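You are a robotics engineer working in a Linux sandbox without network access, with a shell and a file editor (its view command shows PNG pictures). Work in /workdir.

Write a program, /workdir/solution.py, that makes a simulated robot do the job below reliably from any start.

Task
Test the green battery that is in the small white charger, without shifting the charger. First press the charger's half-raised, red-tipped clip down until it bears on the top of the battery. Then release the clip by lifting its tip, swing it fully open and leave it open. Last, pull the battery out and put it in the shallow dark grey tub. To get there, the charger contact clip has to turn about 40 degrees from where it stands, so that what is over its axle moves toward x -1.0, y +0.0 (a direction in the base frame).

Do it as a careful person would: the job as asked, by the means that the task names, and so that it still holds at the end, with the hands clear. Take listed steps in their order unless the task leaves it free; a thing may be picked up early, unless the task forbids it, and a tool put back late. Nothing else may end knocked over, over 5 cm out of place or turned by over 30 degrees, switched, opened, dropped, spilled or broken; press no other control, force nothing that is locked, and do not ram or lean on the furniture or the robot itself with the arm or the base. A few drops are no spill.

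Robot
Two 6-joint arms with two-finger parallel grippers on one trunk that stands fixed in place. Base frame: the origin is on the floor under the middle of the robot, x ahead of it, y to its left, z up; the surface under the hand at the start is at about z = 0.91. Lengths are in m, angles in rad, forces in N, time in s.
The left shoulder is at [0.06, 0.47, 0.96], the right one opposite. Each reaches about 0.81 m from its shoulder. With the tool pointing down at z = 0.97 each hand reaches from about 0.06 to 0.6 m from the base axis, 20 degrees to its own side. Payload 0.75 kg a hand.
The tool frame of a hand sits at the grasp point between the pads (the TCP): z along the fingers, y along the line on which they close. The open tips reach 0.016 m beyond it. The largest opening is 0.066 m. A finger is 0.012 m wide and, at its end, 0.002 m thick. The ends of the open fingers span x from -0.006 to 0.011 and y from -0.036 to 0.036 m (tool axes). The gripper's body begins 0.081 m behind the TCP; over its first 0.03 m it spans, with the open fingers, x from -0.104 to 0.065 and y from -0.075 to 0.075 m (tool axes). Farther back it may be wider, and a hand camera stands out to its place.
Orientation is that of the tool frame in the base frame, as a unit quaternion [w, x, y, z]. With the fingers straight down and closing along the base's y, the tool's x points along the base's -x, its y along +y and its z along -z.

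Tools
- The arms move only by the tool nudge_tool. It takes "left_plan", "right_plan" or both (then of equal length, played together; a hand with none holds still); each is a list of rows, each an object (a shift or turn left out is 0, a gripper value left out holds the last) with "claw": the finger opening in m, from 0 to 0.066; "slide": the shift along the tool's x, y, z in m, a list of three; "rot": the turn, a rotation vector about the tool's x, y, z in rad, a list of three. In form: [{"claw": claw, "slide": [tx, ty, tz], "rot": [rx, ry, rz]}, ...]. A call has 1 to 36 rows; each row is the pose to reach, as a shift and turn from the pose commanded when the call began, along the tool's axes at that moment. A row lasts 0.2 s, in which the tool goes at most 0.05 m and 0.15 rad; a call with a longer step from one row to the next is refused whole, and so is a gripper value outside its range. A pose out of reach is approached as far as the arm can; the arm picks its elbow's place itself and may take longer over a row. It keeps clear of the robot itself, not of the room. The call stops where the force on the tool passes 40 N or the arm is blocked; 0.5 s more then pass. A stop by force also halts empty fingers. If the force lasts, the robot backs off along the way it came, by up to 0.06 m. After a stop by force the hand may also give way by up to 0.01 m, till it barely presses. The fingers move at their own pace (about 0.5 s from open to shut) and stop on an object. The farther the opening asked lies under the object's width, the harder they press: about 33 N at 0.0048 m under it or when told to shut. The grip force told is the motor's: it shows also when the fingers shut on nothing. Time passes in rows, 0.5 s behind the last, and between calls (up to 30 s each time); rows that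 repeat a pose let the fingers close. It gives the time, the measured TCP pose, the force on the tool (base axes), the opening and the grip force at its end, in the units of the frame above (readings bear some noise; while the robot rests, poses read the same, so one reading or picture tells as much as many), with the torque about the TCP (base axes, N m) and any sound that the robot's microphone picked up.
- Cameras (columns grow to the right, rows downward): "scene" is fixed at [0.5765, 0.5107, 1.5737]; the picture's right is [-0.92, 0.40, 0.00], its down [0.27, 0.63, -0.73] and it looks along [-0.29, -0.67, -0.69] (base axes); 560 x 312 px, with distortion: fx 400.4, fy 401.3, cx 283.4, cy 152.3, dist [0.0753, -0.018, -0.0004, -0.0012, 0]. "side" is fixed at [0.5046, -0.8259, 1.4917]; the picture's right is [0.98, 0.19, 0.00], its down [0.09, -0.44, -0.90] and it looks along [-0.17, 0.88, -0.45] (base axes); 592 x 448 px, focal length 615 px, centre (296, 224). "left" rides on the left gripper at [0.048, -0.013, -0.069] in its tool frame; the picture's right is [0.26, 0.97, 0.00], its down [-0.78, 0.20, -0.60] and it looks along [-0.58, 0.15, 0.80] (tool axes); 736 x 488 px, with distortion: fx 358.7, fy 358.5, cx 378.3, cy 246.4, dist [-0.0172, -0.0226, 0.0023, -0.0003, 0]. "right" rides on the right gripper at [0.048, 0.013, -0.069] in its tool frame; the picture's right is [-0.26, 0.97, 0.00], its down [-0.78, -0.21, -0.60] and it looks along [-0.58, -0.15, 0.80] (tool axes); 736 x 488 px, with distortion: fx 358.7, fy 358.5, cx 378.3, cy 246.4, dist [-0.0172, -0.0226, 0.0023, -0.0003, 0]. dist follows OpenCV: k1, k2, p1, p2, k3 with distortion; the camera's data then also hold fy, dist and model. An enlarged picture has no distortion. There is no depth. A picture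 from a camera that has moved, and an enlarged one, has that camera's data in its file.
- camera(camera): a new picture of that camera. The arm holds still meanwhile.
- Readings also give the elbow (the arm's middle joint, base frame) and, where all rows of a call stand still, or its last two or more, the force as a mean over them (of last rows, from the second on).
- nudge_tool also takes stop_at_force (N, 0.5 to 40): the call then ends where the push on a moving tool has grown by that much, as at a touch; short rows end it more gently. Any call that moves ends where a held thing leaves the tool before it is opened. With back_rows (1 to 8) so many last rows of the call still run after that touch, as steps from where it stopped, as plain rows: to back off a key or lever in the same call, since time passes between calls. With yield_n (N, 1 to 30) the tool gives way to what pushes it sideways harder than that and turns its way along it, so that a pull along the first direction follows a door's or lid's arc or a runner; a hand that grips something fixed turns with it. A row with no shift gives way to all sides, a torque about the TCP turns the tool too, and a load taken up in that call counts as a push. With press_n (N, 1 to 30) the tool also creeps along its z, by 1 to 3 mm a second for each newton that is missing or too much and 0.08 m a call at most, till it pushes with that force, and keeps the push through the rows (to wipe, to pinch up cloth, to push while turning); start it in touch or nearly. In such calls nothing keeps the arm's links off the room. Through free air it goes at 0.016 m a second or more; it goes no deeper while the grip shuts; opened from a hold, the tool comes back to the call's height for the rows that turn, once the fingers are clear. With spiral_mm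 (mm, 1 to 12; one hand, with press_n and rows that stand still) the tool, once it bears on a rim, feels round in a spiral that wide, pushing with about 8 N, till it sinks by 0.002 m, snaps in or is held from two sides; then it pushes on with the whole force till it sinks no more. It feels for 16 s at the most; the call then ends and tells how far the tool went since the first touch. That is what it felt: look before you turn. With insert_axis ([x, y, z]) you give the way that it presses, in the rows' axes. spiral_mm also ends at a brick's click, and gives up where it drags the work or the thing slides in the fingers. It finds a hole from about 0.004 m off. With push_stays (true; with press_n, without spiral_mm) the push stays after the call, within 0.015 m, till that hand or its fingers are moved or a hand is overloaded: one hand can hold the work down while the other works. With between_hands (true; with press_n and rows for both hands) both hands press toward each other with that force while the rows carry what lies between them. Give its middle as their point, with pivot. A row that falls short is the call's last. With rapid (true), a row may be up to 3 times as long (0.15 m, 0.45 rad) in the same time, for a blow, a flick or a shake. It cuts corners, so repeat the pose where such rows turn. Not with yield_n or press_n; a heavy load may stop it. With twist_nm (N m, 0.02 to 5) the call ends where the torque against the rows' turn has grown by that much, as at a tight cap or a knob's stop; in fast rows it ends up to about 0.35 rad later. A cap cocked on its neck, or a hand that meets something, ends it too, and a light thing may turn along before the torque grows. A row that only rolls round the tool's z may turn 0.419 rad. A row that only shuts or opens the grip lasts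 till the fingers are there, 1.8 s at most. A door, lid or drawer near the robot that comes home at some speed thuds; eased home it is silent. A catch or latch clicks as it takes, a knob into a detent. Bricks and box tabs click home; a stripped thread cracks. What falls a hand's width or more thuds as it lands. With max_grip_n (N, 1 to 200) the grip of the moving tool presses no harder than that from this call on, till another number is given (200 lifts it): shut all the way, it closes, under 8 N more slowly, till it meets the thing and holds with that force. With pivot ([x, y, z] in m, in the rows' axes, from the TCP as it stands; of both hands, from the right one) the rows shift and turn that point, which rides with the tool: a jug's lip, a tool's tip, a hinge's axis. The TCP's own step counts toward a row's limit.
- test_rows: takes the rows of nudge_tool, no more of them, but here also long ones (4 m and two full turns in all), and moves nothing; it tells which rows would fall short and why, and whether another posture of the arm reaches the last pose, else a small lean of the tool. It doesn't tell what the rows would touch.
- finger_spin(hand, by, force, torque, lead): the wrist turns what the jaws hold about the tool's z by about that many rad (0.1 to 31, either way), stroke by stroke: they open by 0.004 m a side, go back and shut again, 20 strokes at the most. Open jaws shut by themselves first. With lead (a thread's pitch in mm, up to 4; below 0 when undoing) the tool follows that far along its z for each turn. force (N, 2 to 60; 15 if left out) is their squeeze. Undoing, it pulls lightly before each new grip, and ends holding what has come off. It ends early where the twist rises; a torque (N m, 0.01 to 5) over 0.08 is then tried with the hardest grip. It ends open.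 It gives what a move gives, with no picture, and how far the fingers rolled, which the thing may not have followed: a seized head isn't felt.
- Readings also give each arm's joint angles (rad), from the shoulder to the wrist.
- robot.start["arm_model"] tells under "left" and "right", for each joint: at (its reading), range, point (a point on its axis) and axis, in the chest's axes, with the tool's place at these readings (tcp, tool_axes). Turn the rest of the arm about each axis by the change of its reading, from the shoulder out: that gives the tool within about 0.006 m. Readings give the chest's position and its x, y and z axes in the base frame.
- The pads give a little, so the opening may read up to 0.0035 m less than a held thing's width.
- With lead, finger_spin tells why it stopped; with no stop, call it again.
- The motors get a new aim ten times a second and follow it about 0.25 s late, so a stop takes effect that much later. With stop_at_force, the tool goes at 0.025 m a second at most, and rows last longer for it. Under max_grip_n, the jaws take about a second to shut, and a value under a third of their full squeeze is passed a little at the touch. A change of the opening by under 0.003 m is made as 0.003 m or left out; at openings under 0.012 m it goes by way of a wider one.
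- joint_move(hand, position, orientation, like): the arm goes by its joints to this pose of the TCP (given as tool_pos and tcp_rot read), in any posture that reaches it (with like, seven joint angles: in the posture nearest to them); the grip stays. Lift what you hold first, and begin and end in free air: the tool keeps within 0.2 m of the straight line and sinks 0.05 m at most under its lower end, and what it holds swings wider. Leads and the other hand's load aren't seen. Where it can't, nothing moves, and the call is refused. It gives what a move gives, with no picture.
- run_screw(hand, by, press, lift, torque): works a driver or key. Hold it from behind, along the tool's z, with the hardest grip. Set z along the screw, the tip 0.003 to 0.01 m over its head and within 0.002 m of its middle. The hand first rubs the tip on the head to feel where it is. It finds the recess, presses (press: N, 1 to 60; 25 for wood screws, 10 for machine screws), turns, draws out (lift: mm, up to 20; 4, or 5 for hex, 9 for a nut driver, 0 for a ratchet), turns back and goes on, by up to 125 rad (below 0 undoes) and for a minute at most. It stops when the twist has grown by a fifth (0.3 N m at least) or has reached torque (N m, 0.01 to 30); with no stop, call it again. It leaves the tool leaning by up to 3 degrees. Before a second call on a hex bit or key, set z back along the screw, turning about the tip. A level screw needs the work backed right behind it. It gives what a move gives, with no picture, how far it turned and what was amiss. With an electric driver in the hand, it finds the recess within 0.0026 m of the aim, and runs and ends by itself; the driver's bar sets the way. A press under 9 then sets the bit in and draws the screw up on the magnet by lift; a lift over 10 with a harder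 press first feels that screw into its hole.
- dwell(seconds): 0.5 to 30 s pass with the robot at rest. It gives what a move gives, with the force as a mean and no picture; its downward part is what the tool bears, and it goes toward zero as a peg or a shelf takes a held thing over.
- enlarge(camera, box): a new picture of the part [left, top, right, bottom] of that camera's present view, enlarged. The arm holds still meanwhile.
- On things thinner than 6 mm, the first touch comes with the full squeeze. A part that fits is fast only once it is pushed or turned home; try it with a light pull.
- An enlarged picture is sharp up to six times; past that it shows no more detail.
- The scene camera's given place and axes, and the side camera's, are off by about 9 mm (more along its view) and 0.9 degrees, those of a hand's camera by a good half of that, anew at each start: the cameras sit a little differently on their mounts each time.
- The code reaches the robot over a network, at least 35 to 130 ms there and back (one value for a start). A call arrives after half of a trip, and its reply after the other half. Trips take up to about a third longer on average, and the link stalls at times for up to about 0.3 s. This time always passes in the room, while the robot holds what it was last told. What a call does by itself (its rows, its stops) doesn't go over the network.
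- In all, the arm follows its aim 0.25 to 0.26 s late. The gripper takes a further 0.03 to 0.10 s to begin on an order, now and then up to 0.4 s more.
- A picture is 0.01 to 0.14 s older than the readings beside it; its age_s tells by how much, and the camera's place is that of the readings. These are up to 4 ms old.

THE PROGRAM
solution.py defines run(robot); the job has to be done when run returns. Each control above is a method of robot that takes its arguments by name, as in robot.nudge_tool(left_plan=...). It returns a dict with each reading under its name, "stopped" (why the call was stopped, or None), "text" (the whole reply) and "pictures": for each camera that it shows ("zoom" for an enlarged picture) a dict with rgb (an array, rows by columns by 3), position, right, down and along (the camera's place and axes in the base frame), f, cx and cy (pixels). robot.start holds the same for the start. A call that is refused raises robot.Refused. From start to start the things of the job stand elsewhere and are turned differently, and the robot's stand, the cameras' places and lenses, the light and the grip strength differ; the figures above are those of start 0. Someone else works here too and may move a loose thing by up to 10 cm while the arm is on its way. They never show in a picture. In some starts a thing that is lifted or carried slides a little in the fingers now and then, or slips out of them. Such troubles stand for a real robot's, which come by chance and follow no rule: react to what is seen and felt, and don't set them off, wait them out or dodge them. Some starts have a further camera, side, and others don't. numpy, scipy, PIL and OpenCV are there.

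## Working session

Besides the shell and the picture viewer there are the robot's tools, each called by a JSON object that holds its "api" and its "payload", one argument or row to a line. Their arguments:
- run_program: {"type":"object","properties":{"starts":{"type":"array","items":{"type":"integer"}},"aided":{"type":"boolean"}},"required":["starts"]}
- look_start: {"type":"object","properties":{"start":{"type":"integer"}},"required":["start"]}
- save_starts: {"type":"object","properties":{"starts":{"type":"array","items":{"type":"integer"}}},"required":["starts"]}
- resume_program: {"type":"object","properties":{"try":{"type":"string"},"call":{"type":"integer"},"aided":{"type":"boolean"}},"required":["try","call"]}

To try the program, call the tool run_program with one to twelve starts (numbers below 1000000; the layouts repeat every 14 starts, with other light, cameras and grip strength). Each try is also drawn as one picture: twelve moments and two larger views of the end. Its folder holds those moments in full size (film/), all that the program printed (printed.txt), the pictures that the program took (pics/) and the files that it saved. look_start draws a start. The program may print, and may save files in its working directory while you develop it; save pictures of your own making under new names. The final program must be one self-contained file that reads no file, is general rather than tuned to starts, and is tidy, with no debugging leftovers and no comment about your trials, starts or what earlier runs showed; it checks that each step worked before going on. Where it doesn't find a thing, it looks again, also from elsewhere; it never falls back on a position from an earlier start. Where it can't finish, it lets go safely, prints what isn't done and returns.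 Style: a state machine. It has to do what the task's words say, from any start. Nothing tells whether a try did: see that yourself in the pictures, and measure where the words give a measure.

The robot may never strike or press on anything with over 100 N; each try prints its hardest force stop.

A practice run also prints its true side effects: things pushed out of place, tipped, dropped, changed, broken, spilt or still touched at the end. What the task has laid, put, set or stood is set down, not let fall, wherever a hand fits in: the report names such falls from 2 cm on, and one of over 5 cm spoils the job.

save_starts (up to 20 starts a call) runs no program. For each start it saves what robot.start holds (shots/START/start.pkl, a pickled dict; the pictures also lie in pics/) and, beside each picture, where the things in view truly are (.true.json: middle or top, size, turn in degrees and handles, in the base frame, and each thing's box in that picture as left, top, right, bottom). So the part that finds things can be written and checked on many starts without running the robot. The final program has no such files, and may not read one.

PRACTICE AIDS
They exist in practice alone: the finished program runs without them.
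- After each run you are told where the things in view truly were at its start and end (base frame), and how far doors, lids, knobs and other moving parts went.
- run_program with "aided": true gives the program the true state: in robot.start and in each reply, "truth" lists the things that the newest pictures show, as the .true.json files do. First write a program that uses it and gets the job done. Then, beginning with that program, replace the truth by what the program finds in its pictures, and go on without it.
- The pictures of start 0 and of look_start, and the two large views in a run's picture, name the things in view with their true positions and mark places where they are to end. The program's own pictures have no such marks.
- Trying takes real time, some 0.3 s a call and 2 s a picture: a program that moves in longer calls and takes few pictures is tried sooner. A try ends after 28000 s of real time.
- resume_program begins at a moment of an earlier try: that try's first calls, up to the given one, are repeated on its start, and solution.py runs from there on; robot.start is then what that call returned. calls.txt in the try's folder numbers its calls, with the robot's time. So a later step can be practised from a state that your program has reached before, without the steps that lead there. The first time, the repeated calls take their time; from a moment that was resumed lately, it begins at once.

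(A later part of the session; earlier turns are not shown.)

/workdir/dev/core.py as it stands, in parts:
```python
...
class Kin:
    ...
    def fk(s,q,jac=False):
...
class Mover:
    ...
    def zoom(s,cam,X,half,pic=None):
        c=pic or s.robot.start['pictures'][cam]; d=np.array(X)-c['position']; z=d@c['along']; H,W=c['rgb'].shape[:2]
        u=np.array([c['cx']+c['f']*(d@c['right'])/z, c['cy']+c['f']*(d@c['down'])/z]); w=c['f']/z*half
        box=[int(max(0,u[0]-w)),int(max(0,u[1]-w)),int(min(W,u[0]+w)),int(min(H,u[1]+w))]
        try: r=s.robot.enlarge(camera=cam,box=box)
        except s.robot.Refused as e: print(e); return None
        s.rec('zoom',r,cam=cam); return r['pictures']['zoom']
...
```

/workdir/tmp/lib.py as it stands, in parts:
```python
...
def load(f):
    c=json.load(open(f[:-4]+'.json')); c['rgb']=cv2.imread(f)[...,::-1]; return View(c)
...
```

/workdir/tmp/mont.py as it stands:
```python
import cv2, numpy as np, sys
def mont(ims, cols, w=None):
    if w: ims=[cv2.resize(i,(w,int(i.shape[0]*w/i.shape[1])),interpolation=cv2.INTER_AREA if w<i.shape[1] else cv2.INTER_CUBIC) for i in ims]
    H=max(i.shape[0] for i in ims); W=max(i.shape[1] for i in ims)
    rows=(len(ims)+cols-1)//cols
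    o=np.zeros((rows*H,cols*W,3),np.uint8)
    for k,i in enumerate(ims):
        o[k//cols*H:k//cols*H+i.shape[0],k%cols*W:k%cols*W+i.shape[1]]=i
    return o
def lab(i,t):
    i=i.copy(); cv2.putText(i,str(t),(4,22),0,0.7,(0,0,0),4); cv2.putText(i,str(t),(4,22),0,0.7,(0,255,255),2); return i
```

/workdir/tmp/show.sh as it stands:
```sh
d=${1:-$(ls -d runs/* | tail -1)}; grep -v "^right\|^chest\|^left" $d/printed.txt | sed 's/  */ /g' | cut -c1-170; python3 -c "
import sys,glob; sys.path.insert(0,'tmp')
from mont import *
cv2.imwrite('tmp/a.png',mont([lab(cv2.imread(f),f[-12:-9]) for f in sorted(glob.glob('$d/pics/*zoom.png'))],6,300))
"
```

```bash
mkdir -p /workdir/src; cd /workdir; cat > src/10_geometry.py <<'E'
"""Test the battery in the charger, then lay it in the tub.

A state machine: SURVEY, PRESS, OPEN, PULL, CARRY, CHECK. RELAY and PICK bring the battery to the
other hand where the tub is out of reach; PICK also takes it up again after a slip.
Lengths are in m, angles in rad. A pose is a 4 x 4 matrix.
"""
import itertools

import cv2
import numpy as np
from numpy import radians as rad
from numpy.linalg import norm
from scipy.spatial.transform import Rotation

HANDS = ('left', 'right')
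COUNTER_Z = 0.91
X, Y, Z = np.eye(3)


class Trouble(Exception):
    """A step cannot be done."""


# ---------------------------------------------------------------- geometry

def turn(vector):
    return Rotation.from_rotvec(vector).as_matrix()


def turn_of(matrix):
    return Rotation.from_matrix(matrix).as_rotvec()


def unit(vector):
    return np.asarray(vector, float) / norm(vector)


def frame(axes=np.eye(3), origin=(0, 0, 0)):
    pose = np.eye(4)
    pose[:3, :3], pose[:3, 3] = axes, origin
    return pose


def shift(*offset):
    return frame(origin=offset)


def inverse(pose):
    return frame(pose[:3, :3].T, -pose[:3, :3].T @ pose[:3, 3])


def apply(pose, points):
    return np.asarray(points) @ pose[:3, :3].T + pose[:3, 3]


def yaw_of(pose):
    return np.arctan2(pose[1, 0], pose[0, 0])


def level(origin, yaw):
    """An upright pose."""
    return frame(turn(yaw * Z), origin)


def pointing(heading, pitch, roll=0.0):
    """Tool axes with the fingers toward a heading and pitched below the horizontal."""
    return Rotation.from_euler('ZYZ', [heading, np.pi / 2 + pitch, roll]).as_matrix()


def grid(*axes):
    return np.array(list(itertools.product(*axes)), float)


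class Chain:
    """Kinematics of one arm: pan, shoulder, elbow and a three-joint wrist."""

    def __init__(self, start, hand):
        model = start['arm_model'][hand]
        chest = frame(np.transpose(start['chest axes']), start['chest position'])
        point, at = apply(chest, model['point']), model['at']
        links = [point[3] - point[1], point[5] - point[3], apply(chest, model['tcp']) - point[5]]
        ahead = np.cross(chest[:3, :3] @ model['axis'][1], Z)
        upper, fore = (np.arctan2(link @ ahead, link[2]) for link in links[:2])
        self.shoulder = point[1]
        self.lengths = norm(links, axis=1)
        self.limits = np.array(model['range'])
        self.side = np.sign(model['axis'][0][2])
        self.zero = (np.arctan2(ahead[1], ahead[0]) - self.side * at[0],
                     upper - at[1], fore - at[1] - at[3])

    def link_axes(self, q):
        pan = turn((self.zero[0] + self.side * q[0]) * Z)
        return pan @ turn((self.zero[1] + q[1]) * Y), pan @ turn((self.zero[2] + q[1] + q[3]) * Y)

    def elbow(self, q):
        return self.shoulder + self.lengths[0] * self.link_axes(q)[0][:, 2]

    def wrist(self, tool):
        return tool[..., :3, 3] - self.lengths[2] * tool[..., :3, 2]

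    def stretch(self, tool):
        """The share of the arm's full length that a pose takes."""
        return norm(self.wrist(tool) - self.shoulder, axis=-1) / self.lengths[:2].sum()

    def tool(self, q):
        fore = self.link_axes(q)[1]
        axes = fore @ Rotation.from_euler('ZYZ', [self.side * q[4], q[5], self.side * q[6]]).as_matrix()
        return frame(axes, self.elbow(q) + self.lengths[1] * fore[:, 2] + self.lengths[2] * axes[:, 2])

    def joints(self, tool):
        way = self.wrist(tool) - self.shoulder
        (upper, fore), span = self.lengths[:2], norm(way)
        slope = np.arctan2(norm(way[:2]), way[2])
        corner = [np.arccos(np.clip((a * a + span * span - b * b) / (2 * a * span), -1, 1))
                  for a, b in ((upper, fore), (fore, upper))]
        q = np.zeros(7)
        q[0] = self.side * (np.arctan2(way[1], way[0]) - self.zero[0])
        q[1] = slope - corner[0] - self.zero[1]
        q[3] = slope + corner[1] - self.zero[2] - q[1]
        rest = Rotation.from_matrix(self.link_axes(q)[1].T @ tool[:3, :3])
        q[4:] = rest.as_euler('ZYZ') * [self.side, 1, self.side]
        return q

    def reaches(self, tool, stretch=0.96):
        """Whether a pose lies within reach, off the joints' limits and off the wrist's dead point."""
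        if self.stretch(tool) > stretch:
            return False
        q = self.joints(tool)
        room = np.delete(np.minimum(q - self.limits[:, 0], self.limits[:, 1] - q), 2)
        return room.min() > 0.12 and q[5] > 0.25 and abs(q[4]) < 2.0

E
python3 - <<'E'
exec(open('/workdir/src/10_geometry.py').read())
import pickle
np.set_printoptions(precision=4,suppress=True,linewidth=170)
ns={}; exec(open('/workdir/dev/core.py').read(),ns)
for st in (0,7):
  s=pickle.load(open(f'/workdir/shots/{st}/start.pkl','rb'))
  for h in HANDS:
    c=Chain(s,h); k=ns['Kin'](s,h); print(c.lengths,c.zero)
    for _ in range(3):
        q=np.random.uniform([-1,-.5,0,.5,-1,.3,-2],[1,1,0,2,1,2,2]); T=c.tool(q); p,M=k.fk(q)
        print((T[:3,3]-p)*1000, turn_of(M.T@T[:3,:3])*1000, np.abs(c.joints(T)-q).max())
for h,b in (('left',(.538,.16)),('left',(.588,.16)),('left',(.538,.06)),('right',(.538,-.09))):
    c=Chain(s,h)
    for x,z in((-.14,.08),(0,.04),(.02,.11),(-.04,.037)):
        T=frame(pointing(0,rad(35)),[b[0]+x,b[1],.9265+z]); print(h,b,c.joints(T),c.stretch(T).round(3))
E
```

```text
[0.3059 0.3    0.1998] (np.float64(8.77797582641282e-05), np.float64(0.19606453271293817), np.float64(-4.126850025665263e-05))
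[-0.1087  0.0232  0.008 ] [-0.0917  0.7025  0.8351] 1.1102230246251565e-16
[-0.0719 -0.0939 -0.0055] [0.1459 0.7599 0.8372] 2.220446049250313e-16
[ 0.0605  0.0895 -0.0005] [-0.1442  0.7757  0.8937] 6.661338147750939e-16
[0.3059 0.3    0.1997] (np.float64(2.000004166666041e-05), np.float64(0.19604970366250524), np.float64(0.00011247734883523819))
[-0.1017 -0.0377  0.1115] [-0.0664  0.8976 -0.7714] 2.220446049250313e-16
[-0.1038 -0.024  -0.0926] [ 0.0436  0.9261 -0.7227] 6.661338147750939e-16
[ 0.0369 -0.1382  0.0219] [-0.093   0.8646 -0.8186] 2.220446049250313e-16
[0.3058 0.3    0.1998] (np.float64(-4.149438092992952e-05), np.float64(0.1958289608987253), np.float64(-0.00023813314067067104))
[ 0.0749 -0.0926 -0.0371] [0.206  0.6465 0.7347] 6.661338147750939e-16
[-0.1106  0.0365  0.0347] [-0.1074  0.5948  0.675 ] 8.881784197001252e-16
[-0.0389 -0.0106 -0.0459] [-0.2379  0.8288  0.7322] 7.771561172376096e-16
[0.3059 0.3    0.1998] (np.float64(5.330138372572346e-05), np.float64(0.19579267569530368), np.float64(-9.581785908929774e-05))
[-0.0016 -0.0106 -0.0468] [ 0.065   0.7127 -0.7549] 6.661338147750939e-16
[-0.0254 -0.0255 -0.0223] [-0.0808  0.7119 -0.7455] 5.551115123125783e-16
[ 0.0765 -0.0275  0.0763] [ 0.0407  0.6872 -0.7429] 8.881784197001252e-16
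left (0.538, 0.16) [ 1.0587  0.0901  0.      1.9371 -1.1286  0.911   1.7087] 0.644
left (0.538, 0.16) [ 0.7786  0.4009  0.      1.6247 -1.1474  0.6829  1.5595] 0.756
left (0.538, 0.16) [ 0.7478  0.3681  0.      1.429  -0.9198  0.7758  1.2418] 0.816
left (0.538, 0.16) [ 0.8465  0.3255  0.      1.7574 -1.2061  0.7165  1.6775] 0.71
left (0.588, 0.16) [ 0.9446  0.1704  0.      1.8278 -1.1177  0.8304  1.6161] 0.685
left (0.588, 0.16) [ 0.7051  0.5145  0.      1.4343 -1.052   0.6578  1.4   ] 0.814
left (0.588, 0.16) [ 0.6788  0.503   0.      1.2115 -0.8236  0.777   1.0894] 0.874
left (0.588, 0.16) [ 0.7629  0.4266  0.      1.5935 -1.1407  0.6723  1.5421] 0.766
left (0.538, 0.06) [ 1.1689  0.3624  0.      1.542  -1.0453  1.0582  1.6352] 0.782
left (0.538, 0.06) [ 0.9168  0.646   0.      1.2035 -1.0033  0.8805  1.4273] 0.876
left (0.538, 0.06) [ 0.8868  0.6512  0.      0.9575 -0.8536  1.0018  1.1666] 0.928
left (0.538, 0.06) [ 0.9813  0.5673  0.      1.3533 -1.0586  0.8965  1.5465] 0.837
right (0.538, -0.09) [ 1.1409  0.2772  0.      1.6729 -1.0712  1.0128  1.6667] 0.739
right (0.538, -0.09) [ 0.8798  0.5632  0.      1.3501 -1.0465  0.8172  1.4756] 0.838
right (0.538, -0.09) [ 0.8493  0.5516  0.      1.13   -0.8782  0.926   1.2048] 0.893
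right (0.538, -0.09) [ 0.9456  0.4878  0.      1.4907 -1.1018  0.84    1.5931] 0.798
```

```bash
cd /workdir; cat > src/40_arm.py <<'E'

# ---------------------------------------------------------------- one arm

class Arm:
    """An arm with its camera. `pose` is the reading, corrected by what the camera last saw."""

    def __init__(self, robot, hand):
        self.robot, self.hand = robot, hand
        self.chain = Chain(robot.start, hand)
        self.rise, self.lean = 0.0, np.eye(3)
        self.learned = np.zeros((2, 7))
        self.take(robot.start)
        self.aim = None
        self.mount = nominal_mount(hand)

    def take(self, reply):
        self.reading = self.chain.tool(np.array(reply[self.hand + '_joint angles']))
        self.reading[:3, 3] = reply[self.hand + '_tool_pos']
        self.q = self.chain.joints(self.reading)
        self.width = reply[self.hand + '_gripper_width']

    @property
    def pose(self):
        return frame(self.lean @ self.reading[:3, :3], self.reading[:3, 3] + self.rise * Z)

    def as_read(self, pose):
        return frame(self.lean.T @ pose[:3, :3], pose[:3, 3] - self.rise * Z)

    def joints(self, pose):
        return self.chain.joints(self.as_read(pose))

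    def anchor(self, seen, height, yaw=None):
        """Place an upright thing of known height from its pose in the camera.

        The thing takes its level place from the arm; the arm takes its height and lean from the thing.
        """
        tool = inverse(self.mount @ seen)
        if yaw is None:
            yaw = yaw_of(self.pose @ self.mount @ seen)
        tool = level(height * Z, yaw) @ tool
        self.rise = tool[2, 3] - self.reading[2, 3]
        self.lean = tool[:3, :3] @ self.reading[:3, :3].T
        return level([*(self.reading[:2, 3] - tool[:2, 3]), height], yaw)

    def leads(self, q):
        """How far the aim must lie beyond each joint, rising and falling, against weight and friction."""
        arm = norm((self.chain.wrist(self.chain.tool(q)) - self.chain.shoulder)[:2])
        return self.learned + 1e-3 * np.array([[2.5, -3, 0, -0.5, 2, 2.5, 2.5],
                                               [-2.5, -10 - 78 * arm, 0, -15, -3, -3, -2.5]])

    def restart(self):
        """Make the commanded pose a known one, a little above where the hand stands."""
        q = self.chain.joints(shift(0, 0, 0.005) @ self.reading)
        pose = self.chain.tool(q)
        x, y, z, w = Rotation.from_matrix(pose[:3, :3]).as_quat()
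        self.take(self.robot.joint_move(hand=self.hand, position=pose[:3, 3].tolist(),
                                        orientation=[w, x, y, z], like=q.tolist()))
        self.aim = q

    def send(self, aims, claw):
        """Play joint aims as rows; tell whether they all ran."""
        for first in range(0, len(aims), 36):
            back, rows = inverse(self.chain.tool(self.aim)), []
            for self.aim in aims[first:first + 36]:
                step = back @ self.chain.tool(self.aim)
                rows.append({'slide': step[:3, 3].tolist(), 'rot': turn_of(step[:3, :3]).tolist()})
                if claw is not None:
                    rows[-1]['claw'] = claw
            reply = self.robot.nudge_tool(**{self.hand + '_plan': rows})
            self.take(reply)
            if reply['stopped'] or any('out of reach' in key for key in reply):
                self.aim = None
                return False
        return True

    def follow(self, path, claw=None, learn=True):
        """Follow a list of joint angles, leading each joint through its dead band."""
        if self.aim is None:
            self.restart()
        q, aim, aims, sense = self.q, self.aim, [], np.zeros(7)
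        for goal in path:
            change, (rising, falling) = goal - q, self.leads(goal)
            moving = np.abs(change) > 3e-4
            aim = np.where(moving, goal + np.where(change > 0, rising, falling), aim + change)
            sense = np.where(moving, np.sign(change), sense)
            aims.append(aim)
            q = goal
        if not self.send(aims + [aim] * 2, claw):
            return False
        if learn:
            share = np.array([np.where(sense > 0, 0.6, 0.3), np.where(sense < 0, 0.6, 0.3)])
            self.learned += share * np.clip(q - self.q, -0.012, 0.012) * (sense != 0)
        return True

    def line(self, poses, step):
        """Joint angles along straight lines through the poses."""
        path = []
        for a, b in zip(poses, poses[1:]):
            way, swing = b[:3, 3] - a[:3, 3], turn_of(a[:3, :3].T @ b[:3, :3])
            count = int(max(1, np.ceil(norm(way) / step), np.ceil(norm(swing) / 0.08)))
            path += [self.joints(frame(a[:3, :3] @ turn(swing * t), a[:3, 3] + way * t))
                     for t in np.arange(1, count + 1) / count]
        return path

    def sweep(self, a, b):
        """Joint angles along the plain joint move between two poses."""
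        a, b = self.joints(a), self.joints(b)
        tools = [self.chain.tool(q) for q in np.linspace(a, b, 13)]
        steps = [inverse(p) @ q for p, q in zip(tools, tools[1:])]
        pace = max(max(norm(s[:3, 3]) / 0.028, norm(turn_of(s[:3, :3])) / 0.1) for s in steps)
        return list(np.linspace(a, b, int(np.ceil(12 * pace)) + 2)[1:])

    def glide(self, *poses, step=0.015, claw=None, learn=True):
        return self.follow(self.line([self.pose, *poses], step), claw, learn)

    def settle(self, pose, within=0.0015, step=0.015, claw=None):
        """Go straight to a pose in free air and trim what is left."""
        for _ in range(3):
            self.glide(pose, step=step, claw=claw)
            if norm(self.pose[:3, 3] - pose[:3, 3]) < within:
                break
        if norm(self.pose[:3, 3] - pose[:3, 3]) > 0.008:
            raise Trouble(f'the {self.hand} arm is held up')

    def grip(self, width):
        self.take(self.robot.nudge_tool(**{self.hand + '_plan': [{'claw': width}] * 3}))

    def look(self):
        return View(self.robot.camera(camera=self.hand)['pictures'][self.hand])

E
cat > src/20_view.py <<'E'

# ---------------------------------------------------------------- pictures

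class View:
    """A picture with its camera's data."""

    def __init__(self, picture):
        self.rgb = np.ascontiguousarray(picture['rgb'][..., :3]).astype(np.float32)
        self.focal = np.array([picture['f'], picture.get('fy', picture['f'])])
        self.centre = np.array([picture['cx'], picture['cy']]) - 0.5
        self.dist = np.array(picture.get('dist', np.zeros(5)), float)
        axes = np.transpose([picture['right'], picture['down'], picture['along']])
        self.pose = frame(Rotation.from_matrix(axes).as_matrix(), picture['position'])

    def pixels(self, points):
        """Where points, given in the camera's frame, show in the picture."""
        depth = np.maximum(points[..., 2], 1e-3)
        x, y = points[..., 0] / depth, points[..., 1] / depth
        k1, k2, p1, p2, k3 = self.dist
        r = np.minimum(x * x + y * y, 2.0)
        gain = 1 + r * (k1 + r * (k2 + r * k3))
        bent = [x * gain + 2 * p1 * x * y + p2 * r, y * gain + 2 * p2 * x * y + p1 * r]
        return np.stack(bent, -1) * self.focal + self.centre

    def rays(self, pixels):
        flat = (np.reshape(pixels, (-1, 1, 2)) - self.centre) / self.focal
        flat = cv2.undistortPoints(flat, np.eye(3), self.dist).reshape(-1, 2)
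        return np.c_[flat, np.ones(len(flat))]

E
cat > dev/legacy.py <<'E'
_old={}
exec(open_old,_old)
def nominal_mount(h): return _old['nominal_mount'](h)
E
cat > dev/debug.py <<'E'

np.set_printoptions(precision=4,suppress=True,linewidth=170)
_follow=Arm.follow
def follow(s,path,claw=None,learn=True):
    ok=_follow(s,path,claw,learn); g=s.chain.tool(path[-1])
    print(' ',s.hand[0],len(path),'to',g[:3,3].round(3),'err',((s.reading[:3,3]-g[:3,3])*1000).round(1),'dq',((s.q-path[-1])*1000).round(0),'F',s.last[s.hand+'_contact_force'],'w',s.width,'' if ok else ('STOP',s.last['stopped'],[k for k in s.last if 'reach' in k]),*[(k,s.last[k]) for k in s.last if not k.startswith(('left','right','chest')) and k not in('time','text','stopped','truth','pictures')])
    return ok
Arm.follow=follow
_take=Arm.take
def take(s,r): s.last=r; _take(s,r)
Arm.take=take
def spy(robot,P,half=0.07,cam='side'):
    if cam not in robot.start['pictures']: cam='scene'
    c=robot.start['pictures'][cam]; d=np.array(P)-c['position']; z=d@c['along']; H,W=c['rgb'].shape[:2]
    u=np.array([c['cx']+c['f']*(d@c['right'])/z, c['cy']+c['f']*(d@c['down'])/z]); w=c['f']/z*half
    try: r=robot.enlarge(camera=cam,box=[int(max(0,u[0]-w)),int(max(0,u[1]-w)),int(min(W,u[0]+w)),int(min(H,u[1]+w))])
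    except robot.Refused: return
    print('   truth',*[(t['name'][-4:],t['now']) if 'now' in t else (t['name'][-4:],t.get('centre',t.get('top')),t.get('tilt'),t.get('yaw')) for t in r.get('truth',[]) if t['name'] in('charger contact clip','rechargeable battery','battery charger','battery tub')])
    return {t['name']:t for t in r.get('truth',[])}
E
cat > dev/exp8.py <<'E'
def run(robot):
    s=robot.start; T={t['name']:t for t in s['truth']}; o=_old
    b=np.array(T['rechargeable battery']['centre']); h='left' if b[1]>0 else 'right'
    tub=np.array(T['battery tub']['top'])
    spy(robot,tub,.08,'side'); spy(robot,tub,.08,'scene')
    a=Arm(robot,h); C=[level([b[0],b[1],.9265],0)]
    r=Arm(robot,'right' if h=='left' else 'left'); sg=1 if h=='right' else -1
    r.follow(r.sweep(r.pose,frame(pointing(-sg*.3,rad(90)),[.28,sg*.35,1.16])))
    a.mount=o['calibrate'](o['View'](s['pictures'][h]),h,.066)[0]
    def sight(kind,*args):
        v=o['View'](robot.camera(camera=h)['pictures'][h]); P=inverse(a.pose@a.mount)@C[0]
        r=o['find_charger'](v,a.pose@a.mount) if kind=='find' else o['track_charger'](v,P,*args)
        if r and r[1]>.6: C[0]=a.anchor(r[0],.9265,0.)
        print('sight',kind,r and np.round(r[1:],2),((C[0][:2,3]-b[:2])*1000).round(1),round(a.rise*1000,1),np.degrees(turn_of(a.lean)).round(2))
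    def at(x,z,M,pt=(0,0,0)): return C[0]@frame(M,np.array([x,0,z])-M@pt)
    O=np.array([.020,.0555]); LOW=(.0076,0,.016); UP=(-.0024,0,.016)
    def arc(th,r,n): th=rad(th); return O+r*np.array([-np.cos(th),np.sin(th)])+n*np.array([np.sin(th),np.cos(th)])
    see=lambda:spy(robot,b+[-.015,0,.035])
    a.follow(a.sweep(a.pose,at(-.11,.12,pointing(0,rad(60))))); sight('find')
    M=pointing(0,rad(35))
    a.glide(at(-.14,.08,M)); sight('track',.012,.03)
    a.settle(at(-.09,.06,M)); sight('track',.006,.01)
    a.glide(at(-.05,.115,M,LOW),at(*arc(54,.05,.005),M,LOW),claw=0.003); a.settle(at(*arc(54,.05,.005),M,LOW))
    a.glide(*[at(*arc(t,.05,.005),M,LOW) for t in range(50,-4,-5)],step=.005); see()
    a.glide(at(-.035,.075,M,LOW),at(-.09,.06,M),step=.01); a.grip(.066); sight('track',.006,.01,False)
    a.settle(at(-.055,.037,M,UP),claw=.003)
    a.settle(at(-.030,.037,M,UP),step=.005)
    a.glide(at(-.030,.062,M,UP),*[at(*arc(t,.049,-.001),M,UP) for t in range(15,101,5)],step=.0045)
    a.glide(at(-.02,.105,M,UP),at(-.09,.06,M)); a.grip(.066); sight('track',.006,.01)
    G=(.0025,0,.007)
    a.settle(at(-.03,.043,M,G),claw=.03)
    a.settle(at(0,.040,M,G),step=.005)
    a.grip(0.0); a.look()
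    if a.width>.017: return
    a.glide(at(0,.07,M,G),step=.004,learn=False); see()
    a.glide(at(-.09,.085,M,G))
    held=inverse(frame(M,-M@G))@frame(turn(np.pi/2*Y),[0,0,-.012])
    spot=np.array([.44,.02*np.sign(b[1]),.917])
    if norm(spot-tub)<.11: spot[1]+=.12*np.sign(spot[1]-tub[1])
    w=spot-a.chain.shoulder; yaw=np.arctan2(w[1],w[0])+.4*np.sign(b[1])
    def lay(z): return level(spot+z*Z,yaw)@frame(turn(np.pi*X))@inverse(held)
    print(lay(0),a.chain.joints(lay(0)),a.chain.stretch(lay(0)))
    a.follow(a.sweep(a.pose,lay(.09))); a.look()
    a.settle(lay(.04)); a.look(); t=spy(robot,spot+.02*Z)
    dz=t['rechargeable battery']['centre'][2]-.957
    a.glide(lay(.006-dz),step=.005); spy(robot,spot)
    a.glide(lay(.002-dz),step=.002,learn=False); spy(robot,spot)
    a.grip(.02); spy(robot,spot)
    a.glide(lay(.04),step=.005); spy(robot,spot); a.grip(.066); a.look()
    a.glide(lay(.09)); a.look()
    robot.dwell(seconds=5); spy(robot,spot)
    w=tub-r.chain.shoulder; hd=np.arctan2(w[1],w[0])
    a.follow(a.sweep(a.pose,frame(pointing(sg*.3,rad(90)),[.28,-sg*.35,1.16])))
    M=pointing(hd,rad(65))
    for back in (.13,.09,.05):
        P=frame(M,tub-back*M[:,2])
        if r.chain.reaches(P): r.follow(r.sweep(r.pose,P)); r.look()
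    spy(robot,spot)
E
cat > tmp/mk.sh <<'E'
python3 -c "
old=''.join(open(f'dev/{n}.py').read() for n in ('core','vis','det'))
out=''.join(open(f).read() for f in ('src/10_geometry.py','src/20_view.py'))+'open_old='+repr(old)+'\n'+''.join(open(f).read() for f in ('dev/legacy.py','src/40_arm.py','dev/debug.py','$1'))
open('solution.py','w').write(out)"
E
bash tmp/mk.sh dev/exp8.py; python3 -c "import solution"
```

```text
(no output)
```

{"api": "run_program", "payload": {
  "starts": [0,4,7],
  "aided": true
}}

```text
start 0: the program ran to its end; ended at 104 s after 66 calls; force stops 0; side effects: none; picture: runs/010_start0/film.png
truly, at the start (base frame, m): charger contact clip middle [0.533, 0.16, 1.008], turned to 45.0 degrees (shut -4.0, open 100.0); rechargeable battery middle [0.538, 0.16, 0.955], turned 90.0 degrees; battery tub top [0.506, -0.104, 0.914], turned -14.0 degrees; teal hand towel middle [0.479, -0.369, 0.913], its own corners [[0.634, -0.517, 0.913], [0.636, -0.235, 0.914], [0.333, -0.227, 0.913], [0.33, -0.509, 0.915]], 100% lying open; battery charger middle [0.525, 0.16, 0.949], turned -90.0 degrees; white hand towel middle [0.479, -0.699, 0.913], its own corners [[0.634, -0.847, 0.913], [0.636, -0.565, 0.913], [0.333, -0.557, 0.913], [0.33, -0.839, 0.915]], 100% lying open; empty can middle [0.42, 0.55, 0.967], turned 56.0 degrees
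truly, at the end (base frame, m): charger contact clip middle [0.569, 0.161, 1.018], turned to 100.0 degrees (shut -4.0, open 100.0); rechargeable battery middle [0.446, 0.026, 0.917], turned -118.0 degrees; battery tub top [0.506, -0.104, 0.914], turned -14.0 degrees; battery tub middle [0.506, -0.104, 0.92], turned -14.0 degrees; teal hand towel middle [0.479, -0.369, 0.913], its own corners [[0.634, -0.517, 0.913], [0.636, -0.235, 0.914], [0.333, -0.227, 0.913], [0.33, -0.509, 0.915]], 100% lying open; battery charger middle [0.529, 0.161, 0.949], turned -90.0 degrees; empty can middle [0.42, 0.55, 0.967], turned 56.0 degrees; empty can middle [0.42, 0.64, 0.967], turned -101.0 degrees; hand vacuum power button middle [0.8, -0.371, 1.062], slid to -0.0 (shut 0.0, open 0.002); battery charger cord middle [0.807, 0.16, 0.939]; hand vacuum middle [0.8, -0.451, 0.986], turned 90.0 degrees
truly, parts that move: charger contact clip turns from -4 (shut) to 100 (open) degrees: 45 at the start, -0.1 to 100 on the way, 100 at the end; dehumidifier power button slides from 0 (shut) to 3 (open) mm: -0 at the start, -0 to -0 on the way, -0 at the end; battery charger socket switch turns from -9 (shut) to 9 (open) degrees: 9 at the start, 9 to 9 on the way, 9 at the end; hand vacuum power button slides from 0 (shut) to 2 (open) mm: -0 at the start, -0 to -0 on the way, -0 at the end
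8  0.9 -1.4] dq [ 1. -1.  0.  6. -3. -0.  2.] F [2.5, -3.7, 5.2] w 0.012 
  l 1 to [0.424 0.028 0.968] err [0.7 0.2 0.3] dq [-0. -1.  0.  2. -6. -4. -2.] F [-9.6, 15.0, -1.7] w 0.012 
   truth ('clip', 100.0) ('tery', [0.444, 0.026, 0.964], 90, -118.0) (' tub', [0.506, -0.104, 0.914], None, -14.0) (' tub', [0.506, -0.104, 0.92], 0, -14.0) ('rger', [0.529, 0.161, 0.949], 0, -90.0)
  l 9 to [0.424 0.028 0.927] err [ 1.8 -0.2  1.1] dq [-3.  0.  0. -2. -1. -5. -4.] F [1.5, -3.6, 6.2] w 0.012 
   truth ('clip', 100.0) ('tery', [0.446, 0.026, 0.924], 90, -117.0) (' tub', [0.506, -0.104, 0.914], None, -14.0) (' tub', [0.506, -0.104, 0.92], 0, -14.0) ('rger', [0.529, 0.161, 0.949], 0, -90.0)
  l 3 to [0.424 0.028 0.923] err [ 2.  -0.5  3.8] dq [ -0.  -3.   0.  -3. -13.  -2.   8.] F [3.2, -4.5, 10.4] w 0.012 
   truth ('clip', 100.0) ('tery', [0.446, 0.026, 0.923], 90, -117.0) (' tub', [0.506, -0.104, 0.914], None, -14.0) (' tub', [0.506, -0.104, 0.92], 0, -14.0) ('rger', [0.529, 0.161, 0.949], 0, -90.0)
   truth ('clip', 100.0) ('tery', [0.446, 0.026, 0.917], 90, -118.0) (' tub', [0.506, -0.104, 0.914], None, -14.0) (' tub', [0.506, -0.104, 0.92], 0, -14.0) ('rger', [0.529, 0.161, 0.949], 0, -90.0)
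  l 9 to [0.424 0.028 0.968] err [ 0.7 -0.6  0.3] dq [ 1.  3.  0. -4. -7.  2.  6.] F [0.2, 0.6, -8.9] w 0.02 
   truth ('clip', 100.0) ('tery', [0.446, 0.026, 0.917], 90, -118.0) (' tub', [0.506, -0.104, 0.914], None, -14.0) (' tub', [0.506, -0.104, 0.92], 0, -14.0) ('rger', [0.529, 0.161, 0.949], 0, -90.0)
  l 4 to [0.424 0.028 1.018] err [0.1 0.4 1.1] dq [-1. -0.  0. -4.  4.  6. -3.] F [0.6, -1.0, -7.2] w 0.0658 
   truth ('clip', 100.0) ('tery', [0.446, 0.026, 0.917], 90, -118.0) (' tub', [0.506, -0.104, 0.914], None, -14.0) (' tub', [0.506, -0.104, 0.92], 0, -14.0) ('rger', [0.529, 0.161, 0.949], 0, -90.0)
  l 36 to [0.28  0.35  1.166] err [1.3 0.6 2.4] dq [ -6.  -1.   0.  -7.   2.  -2. -13.] F [8.6, -6.7, 7.8] w 0.0658 
  r 13 to [ 0.464 -0.139  1.032] err [ 1.1  0.8 -2.1] dq [ -0.  12.   0. -13.   0.  12.  -3.] F [-11.0, -9.3, -3.6] w 0.066 
  r 3 to [ 0.477 -0.128  0.996] err [-0.7  0.6  0.2] dq [ 2. -1.  0.  0. -0.  0.  2.] F [2.8, 2.0, 7.2] w 0.066 
  r 3 to [ 0.49  -0.117  0.959] err [-0.4 -1.2 -1.1] dq [-1.  2.  0. -2. -0.  9. -2.] F [-13.0, -10.3, -1.8] w 0.066 
   truth ('clip', 100.0) ('tery', [0.446, 0.026, 0.917], 90, -118.0) (' tub', [0.506, -0.104, 0.914], None, -14.0) (' tub', [0.506, -0.104, 0.92], 0, -14.0) ('rger', [0.529, 0.161, 0.949], 0, -90.0)

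start 4: the program crashed; ended at 0 s after 0 calls; force stops 0; side effects: none; picture: runs/010_start4/film.png
truly, at the start (base frame, m): charger contact clip middle [0.533, 0.06, 1.008], turned to 45.0 degrees (shut -4.0, open 100.0); rechargeable battery middle [0.538, 0.06, 0.955], turned 90.0 degrees; battery tub top [0.513, -0.193, 0.914], turned -113.0 degrees; battery tub middle [0.513, -0.193, 0.92], turned -113.0 degrees; battery charger middle [0.525, 0.06, 0.949], turned -90.0 degrees; empty can middle [0.42, 0.45, 0.967], turned 56.0 degrees
truly, at the end (base frame, m): charger contact clip middle [0.533, 0.06, 1.008], turned to 45.0 degrees (shut -4.0, open 100.0); rechargeable battery middle [0.538, 0.06, 0.955], turned 90.0 degrees; battery tub top [0.513, -0.193, 0.914], turned -113.0 degrees; battery tub middle [0.513, -0.193, 0.92], turned -113.0 degrees; battery charger middle [0.525, 0.06, 0.949], turned -90.0 degrees; empty can middle [0.42, 0.45, 0.967], turned 56.0 degrees
truly, parts that move: charger contact clip turns from -4 (shut) to 100 (open) degrees: 45 at the start, 45 to 45 on the way, 45 at the end
Traceback (most recent call last):
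  File "solution.py", line 317, in run
    tub=np.array(T['battery tub']['top'])
                 ~~~~~~~~~~~~~~~~^^^^^^^
KeyError: 'top'

start 7: the program crashed; ended at 0 s after 0 calls; force stops 0; side effects: none; picture: runs/010_start7/film.png
truly, at the start (base frame, m): charger contact clip middle [0.533, -0.09, 1.008], turned to 45.0 degrees (shut -4.0, open 100.0); rechargeable battery middle [0.538, -0.09, 0.955], turned 90.0 degrees; battery tub top [0.365, -0.224, 0.914], turned 118.0 degrees; battery tub middle [0.365, -0.224, 0.92], turned 118.0 degrees; empty can middle [0.42, 0.3, 0.967], turned 56.0 degrees; battery charger middle [0.525, -0.09, 0.949], turned -90.0 degrees; empty can middle [0.42, 0.39, 0.967], turned -101.0 degrees
truly, at the end (base frame, m): charger contact clip middle [0.533, -0.09, 1.008], turned to 45.0 degrees (shut -4.0, open 100.0); rechargeable battery middle [0.538, -0.09, 0.955], turned 90.0 degrees; battery tub top [0.365, -0.224, 0.914], turned 118.0 degrees; battery tub middle [0.365, -0.224, 0.92], turned 118.0 degrees; empty can middle [0.42, 0.3, 0.967], turned 56.0 degrees; battery charger middle [0.525, -0.09, 0.949], turned -90.0 degrees; empty can middle [0.42, 0.39, 0.967], turned -101.0 degrees
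truly, parts that move: charger contact clip turns from -4 (shut) to 100 (open) degrees: 45 at the start, 45 to 45 on the way, 45 at the end
Traceback (most recent call last):
  File "solution.py", line 317, in run
    tub=np.array(T['battery tub']['top'])
                 ~~~~~~~~~~~~~~~~^^^^^^^
KeyError: 'top'
```

```bash
cd /workdir; bash tmp/show.sh runs/010_start0 | sed "s/(' tub[^)]*)//g" | head -42
```

```text
 truth ('clip', 45.0) ('tery', [0.538, 0.16, 0.955], 0, 90.0)  ('rger', [0.525, 0.16, 0.949], 0, -90.0)
 truth ('clip', 45.0) ('tery', [0.538, 0.16, 0.955], 0, 90.0)  ('rger', [0.525, 0.16, 0.949], 0, -90.0)
 r 6 to [ 0.28 -0.35 1.16] err [-1.8 -0.3 1.4] dq [ 1. -9. 0. 3. 2. -2. 4.] F [-6.8, -5.2, -7.4] w 0.066 
 l 9 to [0.428 0.16 1.046] err [-1.2 -0. 0.6] dq [ 2. -2. 0. 1. 1. 3. 0.] F [0.8, -0.1, 6.1] w 0.066 
sight find [0.87 0.18] [ 1.8 -3.3] -3.0 [-2.4 2.65 1.71]
 l 7 to [0.4 0.157 1.01 ] err [0.1 0.3 0.5] dq [-2. -3. 0. 2. 0. -4. 3.] F [1.7, -1.8, 6.3] w 0.066 
sight track [0.84 0.37] [ -1.4 -11.7] -7.3 [-1.71 2.42 2.77]
 l 4 to [0.447 0.148 0.994] err [-1. -0.3 -0.6] dq [ 2. -1. 0. 1. 5. 0. -3.] F [-10.1, 12.0, 0.0] w 0.066 
sight track [0.78 0.37] [ -2.1 -11.9] -6.4 [-1.97 2.23 3.02]
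 l 10 to [0.522 0.148 1.047] err [-1.2 -0.8 1.7] dq [ 4. -2. 0. -0. -6. 5. 8.] F [-13.3, 11.6, -0.2] w 0.0039 
 l 1 to [0.522 0.148 1.047] err [ 0.5 -0.8 1.6] dq [-1. -1. 0. -5. 7. -3. -9.] F [-9.0, 6.2, 2.1] w 0.0039 
 l 1 to [0.522 0.148 1.047] err [-0.3 -0.9 1.3] dq [ 2. -0. 0. -3. -1. 2. 0.] F [-0.5, -0.1, 6.7] w 0.0039 
 l 1 to [0.522 0.148 1.047] err [-1.1 -0.8 -1.5] dq [ 2. -0. 0. 5. -2. -3. 5.] F [-2.6, -2.0, 7.1] w 0.0039 
 l 11 to [0.497 0.148 1.009] err [ 2.1 -0.3 1. ] dq [ -4. 3. 0. -10. 10. -1. -13.] F [1.9, -1.9, 7.4] w 0.0039 
 truth ('clip', -0.1) ('tery', [0.541, 0.161, 0.955], 0, 89.0)  ('rger', [0.529, 0.161, 0.949], 0, -90.0) (' tub', [0.506, -0
 l 8 to [0.446 0.148 0.993] err [0.3 0.4 0. ] dq [ 1. 1. 0. 3. -12. 2. 14.] F [11.6, -14.3, -1.8] w 0.0039 
sight track [0.77 0.26] [ 2.4 -10.9] -6.8 [-1.92 2.23 3.32]
 l 2 to [0.471 0.149 0.978] err [ 0.7 0.9 -1.9] dq [-4. 3. 0. -1. 8. -3. -2.] F [-10.8, 10.7, 1.0] w 0.0029 
 l 1 to [0.471 0.149 0.978] err [-0.1 -0.1 1.3] dq [-0. -3. 0. 0. -1. -1. -1.] F [12.0, -12.8, -4.3] w 0.0029 
 l 6 to [0.496 0.149 0.978] err [ 0.5 2.2 -1.5] dq [-5. -2. 0. 6. 0. -7. 1.] F [-9.1, 11.0, 0.8] w 0.0029 
 l 1 to [0.496 0.149 0.978] err [-0.1 -0.5 -0.8] dq [ 2. 4. 0. -4. 6. 5. -3.] F [-9.1, 13.1, -0.2] w 0.0029 
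 l 25 to [0.553 0.149 1.044] err [-0.7 -0. -1.2] dq [ 2. 2. 0. -3. 7. 7. 0.] F [-15.5, 12.9, -2.9] w 0.0029 
 l 10 to [0.45 0.149 0.993] err [ 0.7 -1.4 1. ] dq [ 0. 2. 0. -3. -7. -3. 5.] F [10.9, -13.2, -3.0] w 0.0029 
sight track [0.72 0.37] [ 2.2 -10.8] -6.4 [-2.05 2.2 3.31]
 l 4 to [0.506 0.149 0.982] err [-1.2 -0.3 -1. ] dq [ 4. 0. 0. 6. -13. 2. 14.] F [-12.5, 10.9, -0.1] w 0.0299 
 l 1 to [0.506 0.149 0.982] err [-0.7 -0.4 -0.7] dq [ 1. 1. 0. -2. 11. 2. -9.] F [-11.1, 11.1, -0.2] w 0.0299 
 l 7 to [0.536 0.149 0.979] err [0.5 0.4 0.2] dq [ -1. 2. 0. -7. 16. 5. -16.] F [-12.8, 11.1, 0.2] w 0.0299 
 l 8 to [0.536 0.149 1.009] err [0.6 0.9 0.2] dq [-2. -1. 0. 1. 1. -2. -0.] F [2.8, -0.9, -7.7] w 0.0127 
 truth ('clip', 100.0) ('tery', [0.541, 0.161, 0.985], 1, 89.0)  ('rger', [0.529, 0.161, 0.949], 0, -90.0) (' tub', [0.506, -
 l 7 to [0.446 0.149 1.024] err [0.3 0.3 0.7] dq [-2. -4. 0. 5. -6. -8. 5.] F [11.2, -14.7, -2.3] w 0.0122 
[[ 0.7305 -0.4526 0.5115 0.4239]
 [-0.3707 -0.8917 -0.2596 0.0282]
 [ 0.5736 0. -0.8192 0.9213]
 [ 0. 0. 0. 1. ]] [ 0.98 0.4818 0. 1.4763 -0.4572 0.6875 -2.3484] 0.8020475380212805
 l 38 to [0.424 0.028 1.018] err [-0.1 1.4 -1.6] dq [ 0. 1. 0. 3. -4. 5. 8.] F [-11.7, 17.2, -6.0] w 0.012 
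 l 4 to [0.424 0.028 0.968] err [-0.8 0.9 -1.4] dq [ 1. -1. 0. 6. -3. -0. 2.] F [2.5, -3.7, 5.2] w 0.012 
 l 1 to [0.424 0.028 0.968] err [0.7 0.2 0.3] dq [-0. -1. 0. 2. -6. -4. -2.] F [-9.6, 15.0, -1.7] w 0.012 
 truth ('clip', 100.0) ('tery', [0.444, 0.026, 0.964], 90, -118.0)   ('rger', [0.529
 l 9 to [0.424 0.028 0.927] err [ 1.8 -0.2 1.1] dq [-3. 0. 0. -2. -1. -5. -4.] F [1.5, -3.6, 6.2] w 0.012 
 truth ('clip', 100.0) ('tery', [0.446, 0.026, 0.924], 90, -117.0)   ('rger', [0.529
 l 3 to [0.424 0.028 0.923] err [ 2. -0.5 3.8] dq [ -0. -3. 0. -3. -13. -2. 8.] F [3.2, -4.5, 10.4] w 0.012 
 truth ('clip', 100.0) ('tery', [0.446, 0.026, 0.923], 90, -117.0)   ('rger', [0.529
```

View /workdir/tmp/a.png

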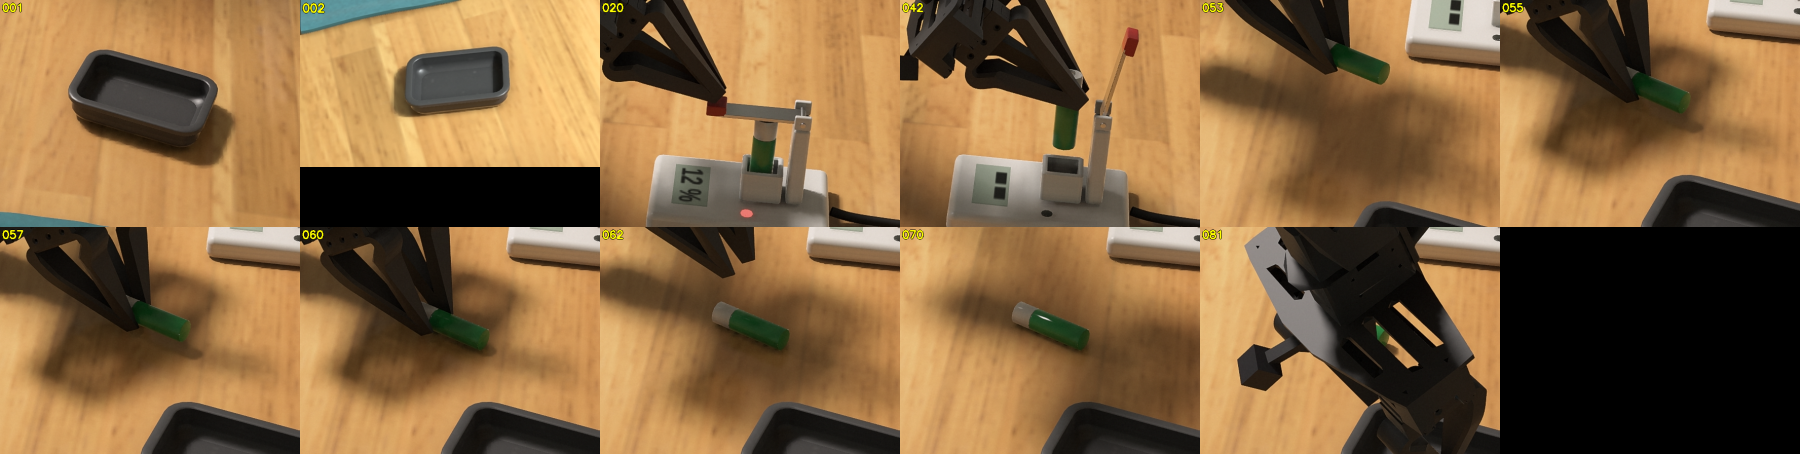

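```bash
cd /workdir; python3 - <<'E'
s=open('dev/exp8.py').read()
s=s.replace("T={t['name']:t for t in s['truth']}","T={t['name']:t for t in s['truth'][::-1]}")
open('dev/exp8.py','w').write(s)
i=s.index("    a.glide(at(-.05,.115,M,LOW)")
s=s[:i].replace("    spy(robot,tub,.08,'side'); spy(robot,tub,.08,'scene')\n","")+"""    a.glide(at(-.05,.115,M,LOW),at(*arc(54,.05,.005),M,LOW),claw=0.003); see(); a.settle(at(*arc(54,.05,.005),M,LOW)); see()
    for k in range(50,-4,-10):
        a.glide(*[at(*arc(t,.05,.005),M,LOW) for t in (k,k-5) if t>=0],step=.005,learn=False); see()
"""
s=s.replace("b+[-.015,0,.035])","b+[-.015,0,.035],.05)")
open('dev/exp9.py','w').write(s)
E
sed -i "s/'battery charger','battery tub')\])/'battery charger')])/" dev/debug.py
bash tmp/mk.sh dev/exp9.py
```

```text
(no output)
```

{"api": "run_program", "payload": {
  "starts": [0],
  "aided": true
}}

```text
start 0: the program ran to its end; ended at 26 s after 25 calls; force stops 0; side effects: none; picture: runs/011_start0/film.png
truly, at the start (base frame, m): charger contact clip middle [0.533, 0.16, 1.008], turned to 45.0 degrees (shut -4.0, open 100.0); rechargeable battery middle [0.538, 0.16, 0.955], turned 90.0 degrees; battery tub top [0.506, -0.104, 0.914], turned -14.0 degrees; teal hand towel middle [0.479, -0.369, 0.913], its own corners [[0.634, -0.517, 0.913], [0.636, -0.235, 0.914], [0.333, -0.227, 0.913], [0.33, -0.509, 0.915]], 100% lying open; battery charger middle [0.525, 0.16, 0.949], turned -90.0 degrees; white hand towel middle [0.479, -0.699, 0.913], its own corners [[0.634, -0.847, 0.913], [0.636, -0.565, 0.913], [0.333, -0.557, 0.913], [0.33, -0.839, 0.915]], 100% lying open; empty can middle [0.42, 0.55, 0.967], turned 56.0 degrees
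truly, at the end (base frame, m): charger contact clip middle [0.545, 0.162, 1.003], turned to 33.8 degrees (shut -4.0, open 100.0); rechargeable battery middle [0.556, 0.162, 0.955], turned 90.0 degrees; battery tub top [0.506, -0.104, 0.914], turned -14.0 degrees; battery charger middle [0.542, 0.162, 0.949], turned -91.0 degrees; battery tub middle [0.506, -0.104, 0.92], turned -14.0 degrees; teal hand towel middle [0.479, -0.369, 0.913], its own corners [[0.634, -0.517, 0.913], [0.636, -0.235, 0.914], [0.333, -0.227, 0.913], [0.33, -0.509, 0.915]], 100% lying open; battery charger cord middle [0.817, 0.16, 0.939]; dehumidifier tank middle [0.689, 0.46, 0.98], turned 0.0 degrees; empty can middle [0.42, 0.55, 0.967], turned 56.0 degrees; dehumidifier middle [0.735, 0.46, 1.1], turned -90.0 degrees; dehumidifier power button middle [0.71, 0.41, 1.292], slid to -0.0 (shut 0.0, open 0.003); battery charger plug middle [0.929, 0.16, 1.094], turned -90.0 degrees
truly, parts that move: charger contact clip turns from -4 (shut) to 100 (open) degrees: 45 at the start, 29.4 to 45 on the way, 33.8 at the end; dehumidifier power button slides from 0 (shut) to 3 (open) mm: -0 at the start, -0 to -0 on the way, -0 at the end; battery charger socket switch turns from -9 (shut) to 9 (open) degrees: 9 at the start, 9 to 9 on the way, 9 at the end
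  r 6 to [ 0.28 -0.35  1.16] err [-1.8 -0.2  1.3] dq [ 0. -7.  0.  2.  3. -0.  3.] F [-6.7, -5.7, -7.7] w 0.066 
  l 9 to [0.428 0.16  1.046] err [-1.9 -0.5  1.2] dq [ 1. -4.  0. -1.  8.  4. -5.] F [1.8, -2.0, 8.0] w 0.066 
sight find [0.87 0.22] [ 1.7 -3.6] -3.2 [-2.47  2.64  1.58]
  l 7 to [0.4   0.156 1.01 ] err [0.4 0.  0.1] dq [-2. -0.  0. -1.  2. -2. -0.] F [1.4, 0.6, 5.5] w 0.066 
sight track [0.86 0.42] [ -1.3 -11.7] -7.2 [-1.73  2.42  2.65]
  l 4 to [0.447 0.148 0.994] err [-0.5 -0.7 -0.4] dq [ 1.  0.  0. -1.  4. -1. -4.] F [-10.2, 12.2, 0.0] w 0.066 
sight track [0.79 0.37] [ -2.  -11.9] -6.3 [-1.93  2.21  3.01]
  l 10 to [0.522 0.148 1.047] err [-1.  -1.6  2.4] dq [ 3. -3.  0. -1. -1. -1.  5.] F [-12.8, 13.7, -1.2] w 0.0039 
   truth ('clip', 32.5) ('tery', [0.546, 0.159, 0.962], 10, 90.0) ('rger', [0.533, 0.159, 0.958], 10, -90.0)
  l 1 to [0.522 0.148 1.047] err [-1.  -0.4  0.7] dq [ 2. -3.  0.  3. -1. -1.  3.] F [0.9, -1.8, 6.4] w 0.0039 
   truth ('clip', 29.4) ('tery', [0.547, 0.16, 0.962], 10, 90.0) ('rger', [0.534, 0.16, 0.958], 10, -90.0)
  l 2 to [0.515 0.148 1.043] err [ 1.   1.7 -0.1] dq [-4. -2.  0.  4. -5. -4.  0.] F [13.2, -15.4, 0.6] w 0.0039 
   truth ('clip', 33.8) ('tery', [0.556, 0.162, 0.955], 0, 90.0) ('rger', [0.542, 0.162, 0.949], 0, -91.0)
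  l 3 to [0.509 0.148 1.036] err [0.8 0.5 0.5] dq [-2.  0.  0. -1. -0. -1.  0.] F [12.5, -14.8, 0.3] w 0.0039 
   truth ('clip', 33.8) ('tery', [0.556, 0.162, 0.955], 0, 90.0) ('rger', [0.542, 0.162, 0.949], 0, -91.0)
  l 3 to [0.504 0.148 1.029] err [0.8 1.  0.3] dq [-3. -0.  0. -0. -1. -1. -2.] F [13.0, -14.7, -0.5] w 0.0039 
   truth ('clip', 33.8) ('tery', [0.556, 0.162, 0.955], 0, 90.0) ('rger', [0.542, 0.162, 0.949], 0, -91.0)
  l 3 to [0.5   0.148 1.021] err [ 0.9 -0.  -2.5] dq [-2.  5.  0.  1. -2. -5.  0.] F [2.0, -3.1, 7.4] w 0.0039 
   truth ('clip', 33.8) ('tery', [0.556, 0.162, 0.955], 0, 90.0) ('rger', [0.542, 0.162, 0.949], 0, -91.0)
  l 2 to [0.498 0.148 1.013] err [ 2.2 -0.6 -2.3] dq [-3.  9.  0. -5. -5. -3.  1.] F [1.2, 0.9, 5.1] w 0.0039 
   truth ('clip', 33.8) ('tery', [0.556, 0.162, 0.955], 0, 90.0) ('rger', [0.542, 0.162, 0.949], 0, -91.0)
  l 1 to [0.497 0.148 1.009] err [ 1.3 -0.3 -0.3] dq [-1.  4.  0. -4. -5.  0.  4.] F [12.3, -15.1, -0.9] w 0.0039 
   truth ('clip', 33.8) ('tery', [0.556, 0.162, 0.955], 0, 90.0) ('rger', [0.542, 0.162, 0.949], 0, -91.0)
```

```bash
cd /workdir; bash tmp/show.sh >/dev/null; python3 -c "
import sys,glob; sys.path.insert(0,'tmp')
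from mont import *
d=sorted(glob.glob('runs/*'))[-1]
cv2.imwrite('tmp/a.png',mont([lab(cv2.imread(f),f[-12:-9]) for f in sorted(glob.glob(d+'/pics/*zoom.png'))],4,450))
"
```

```text
(no output)
```

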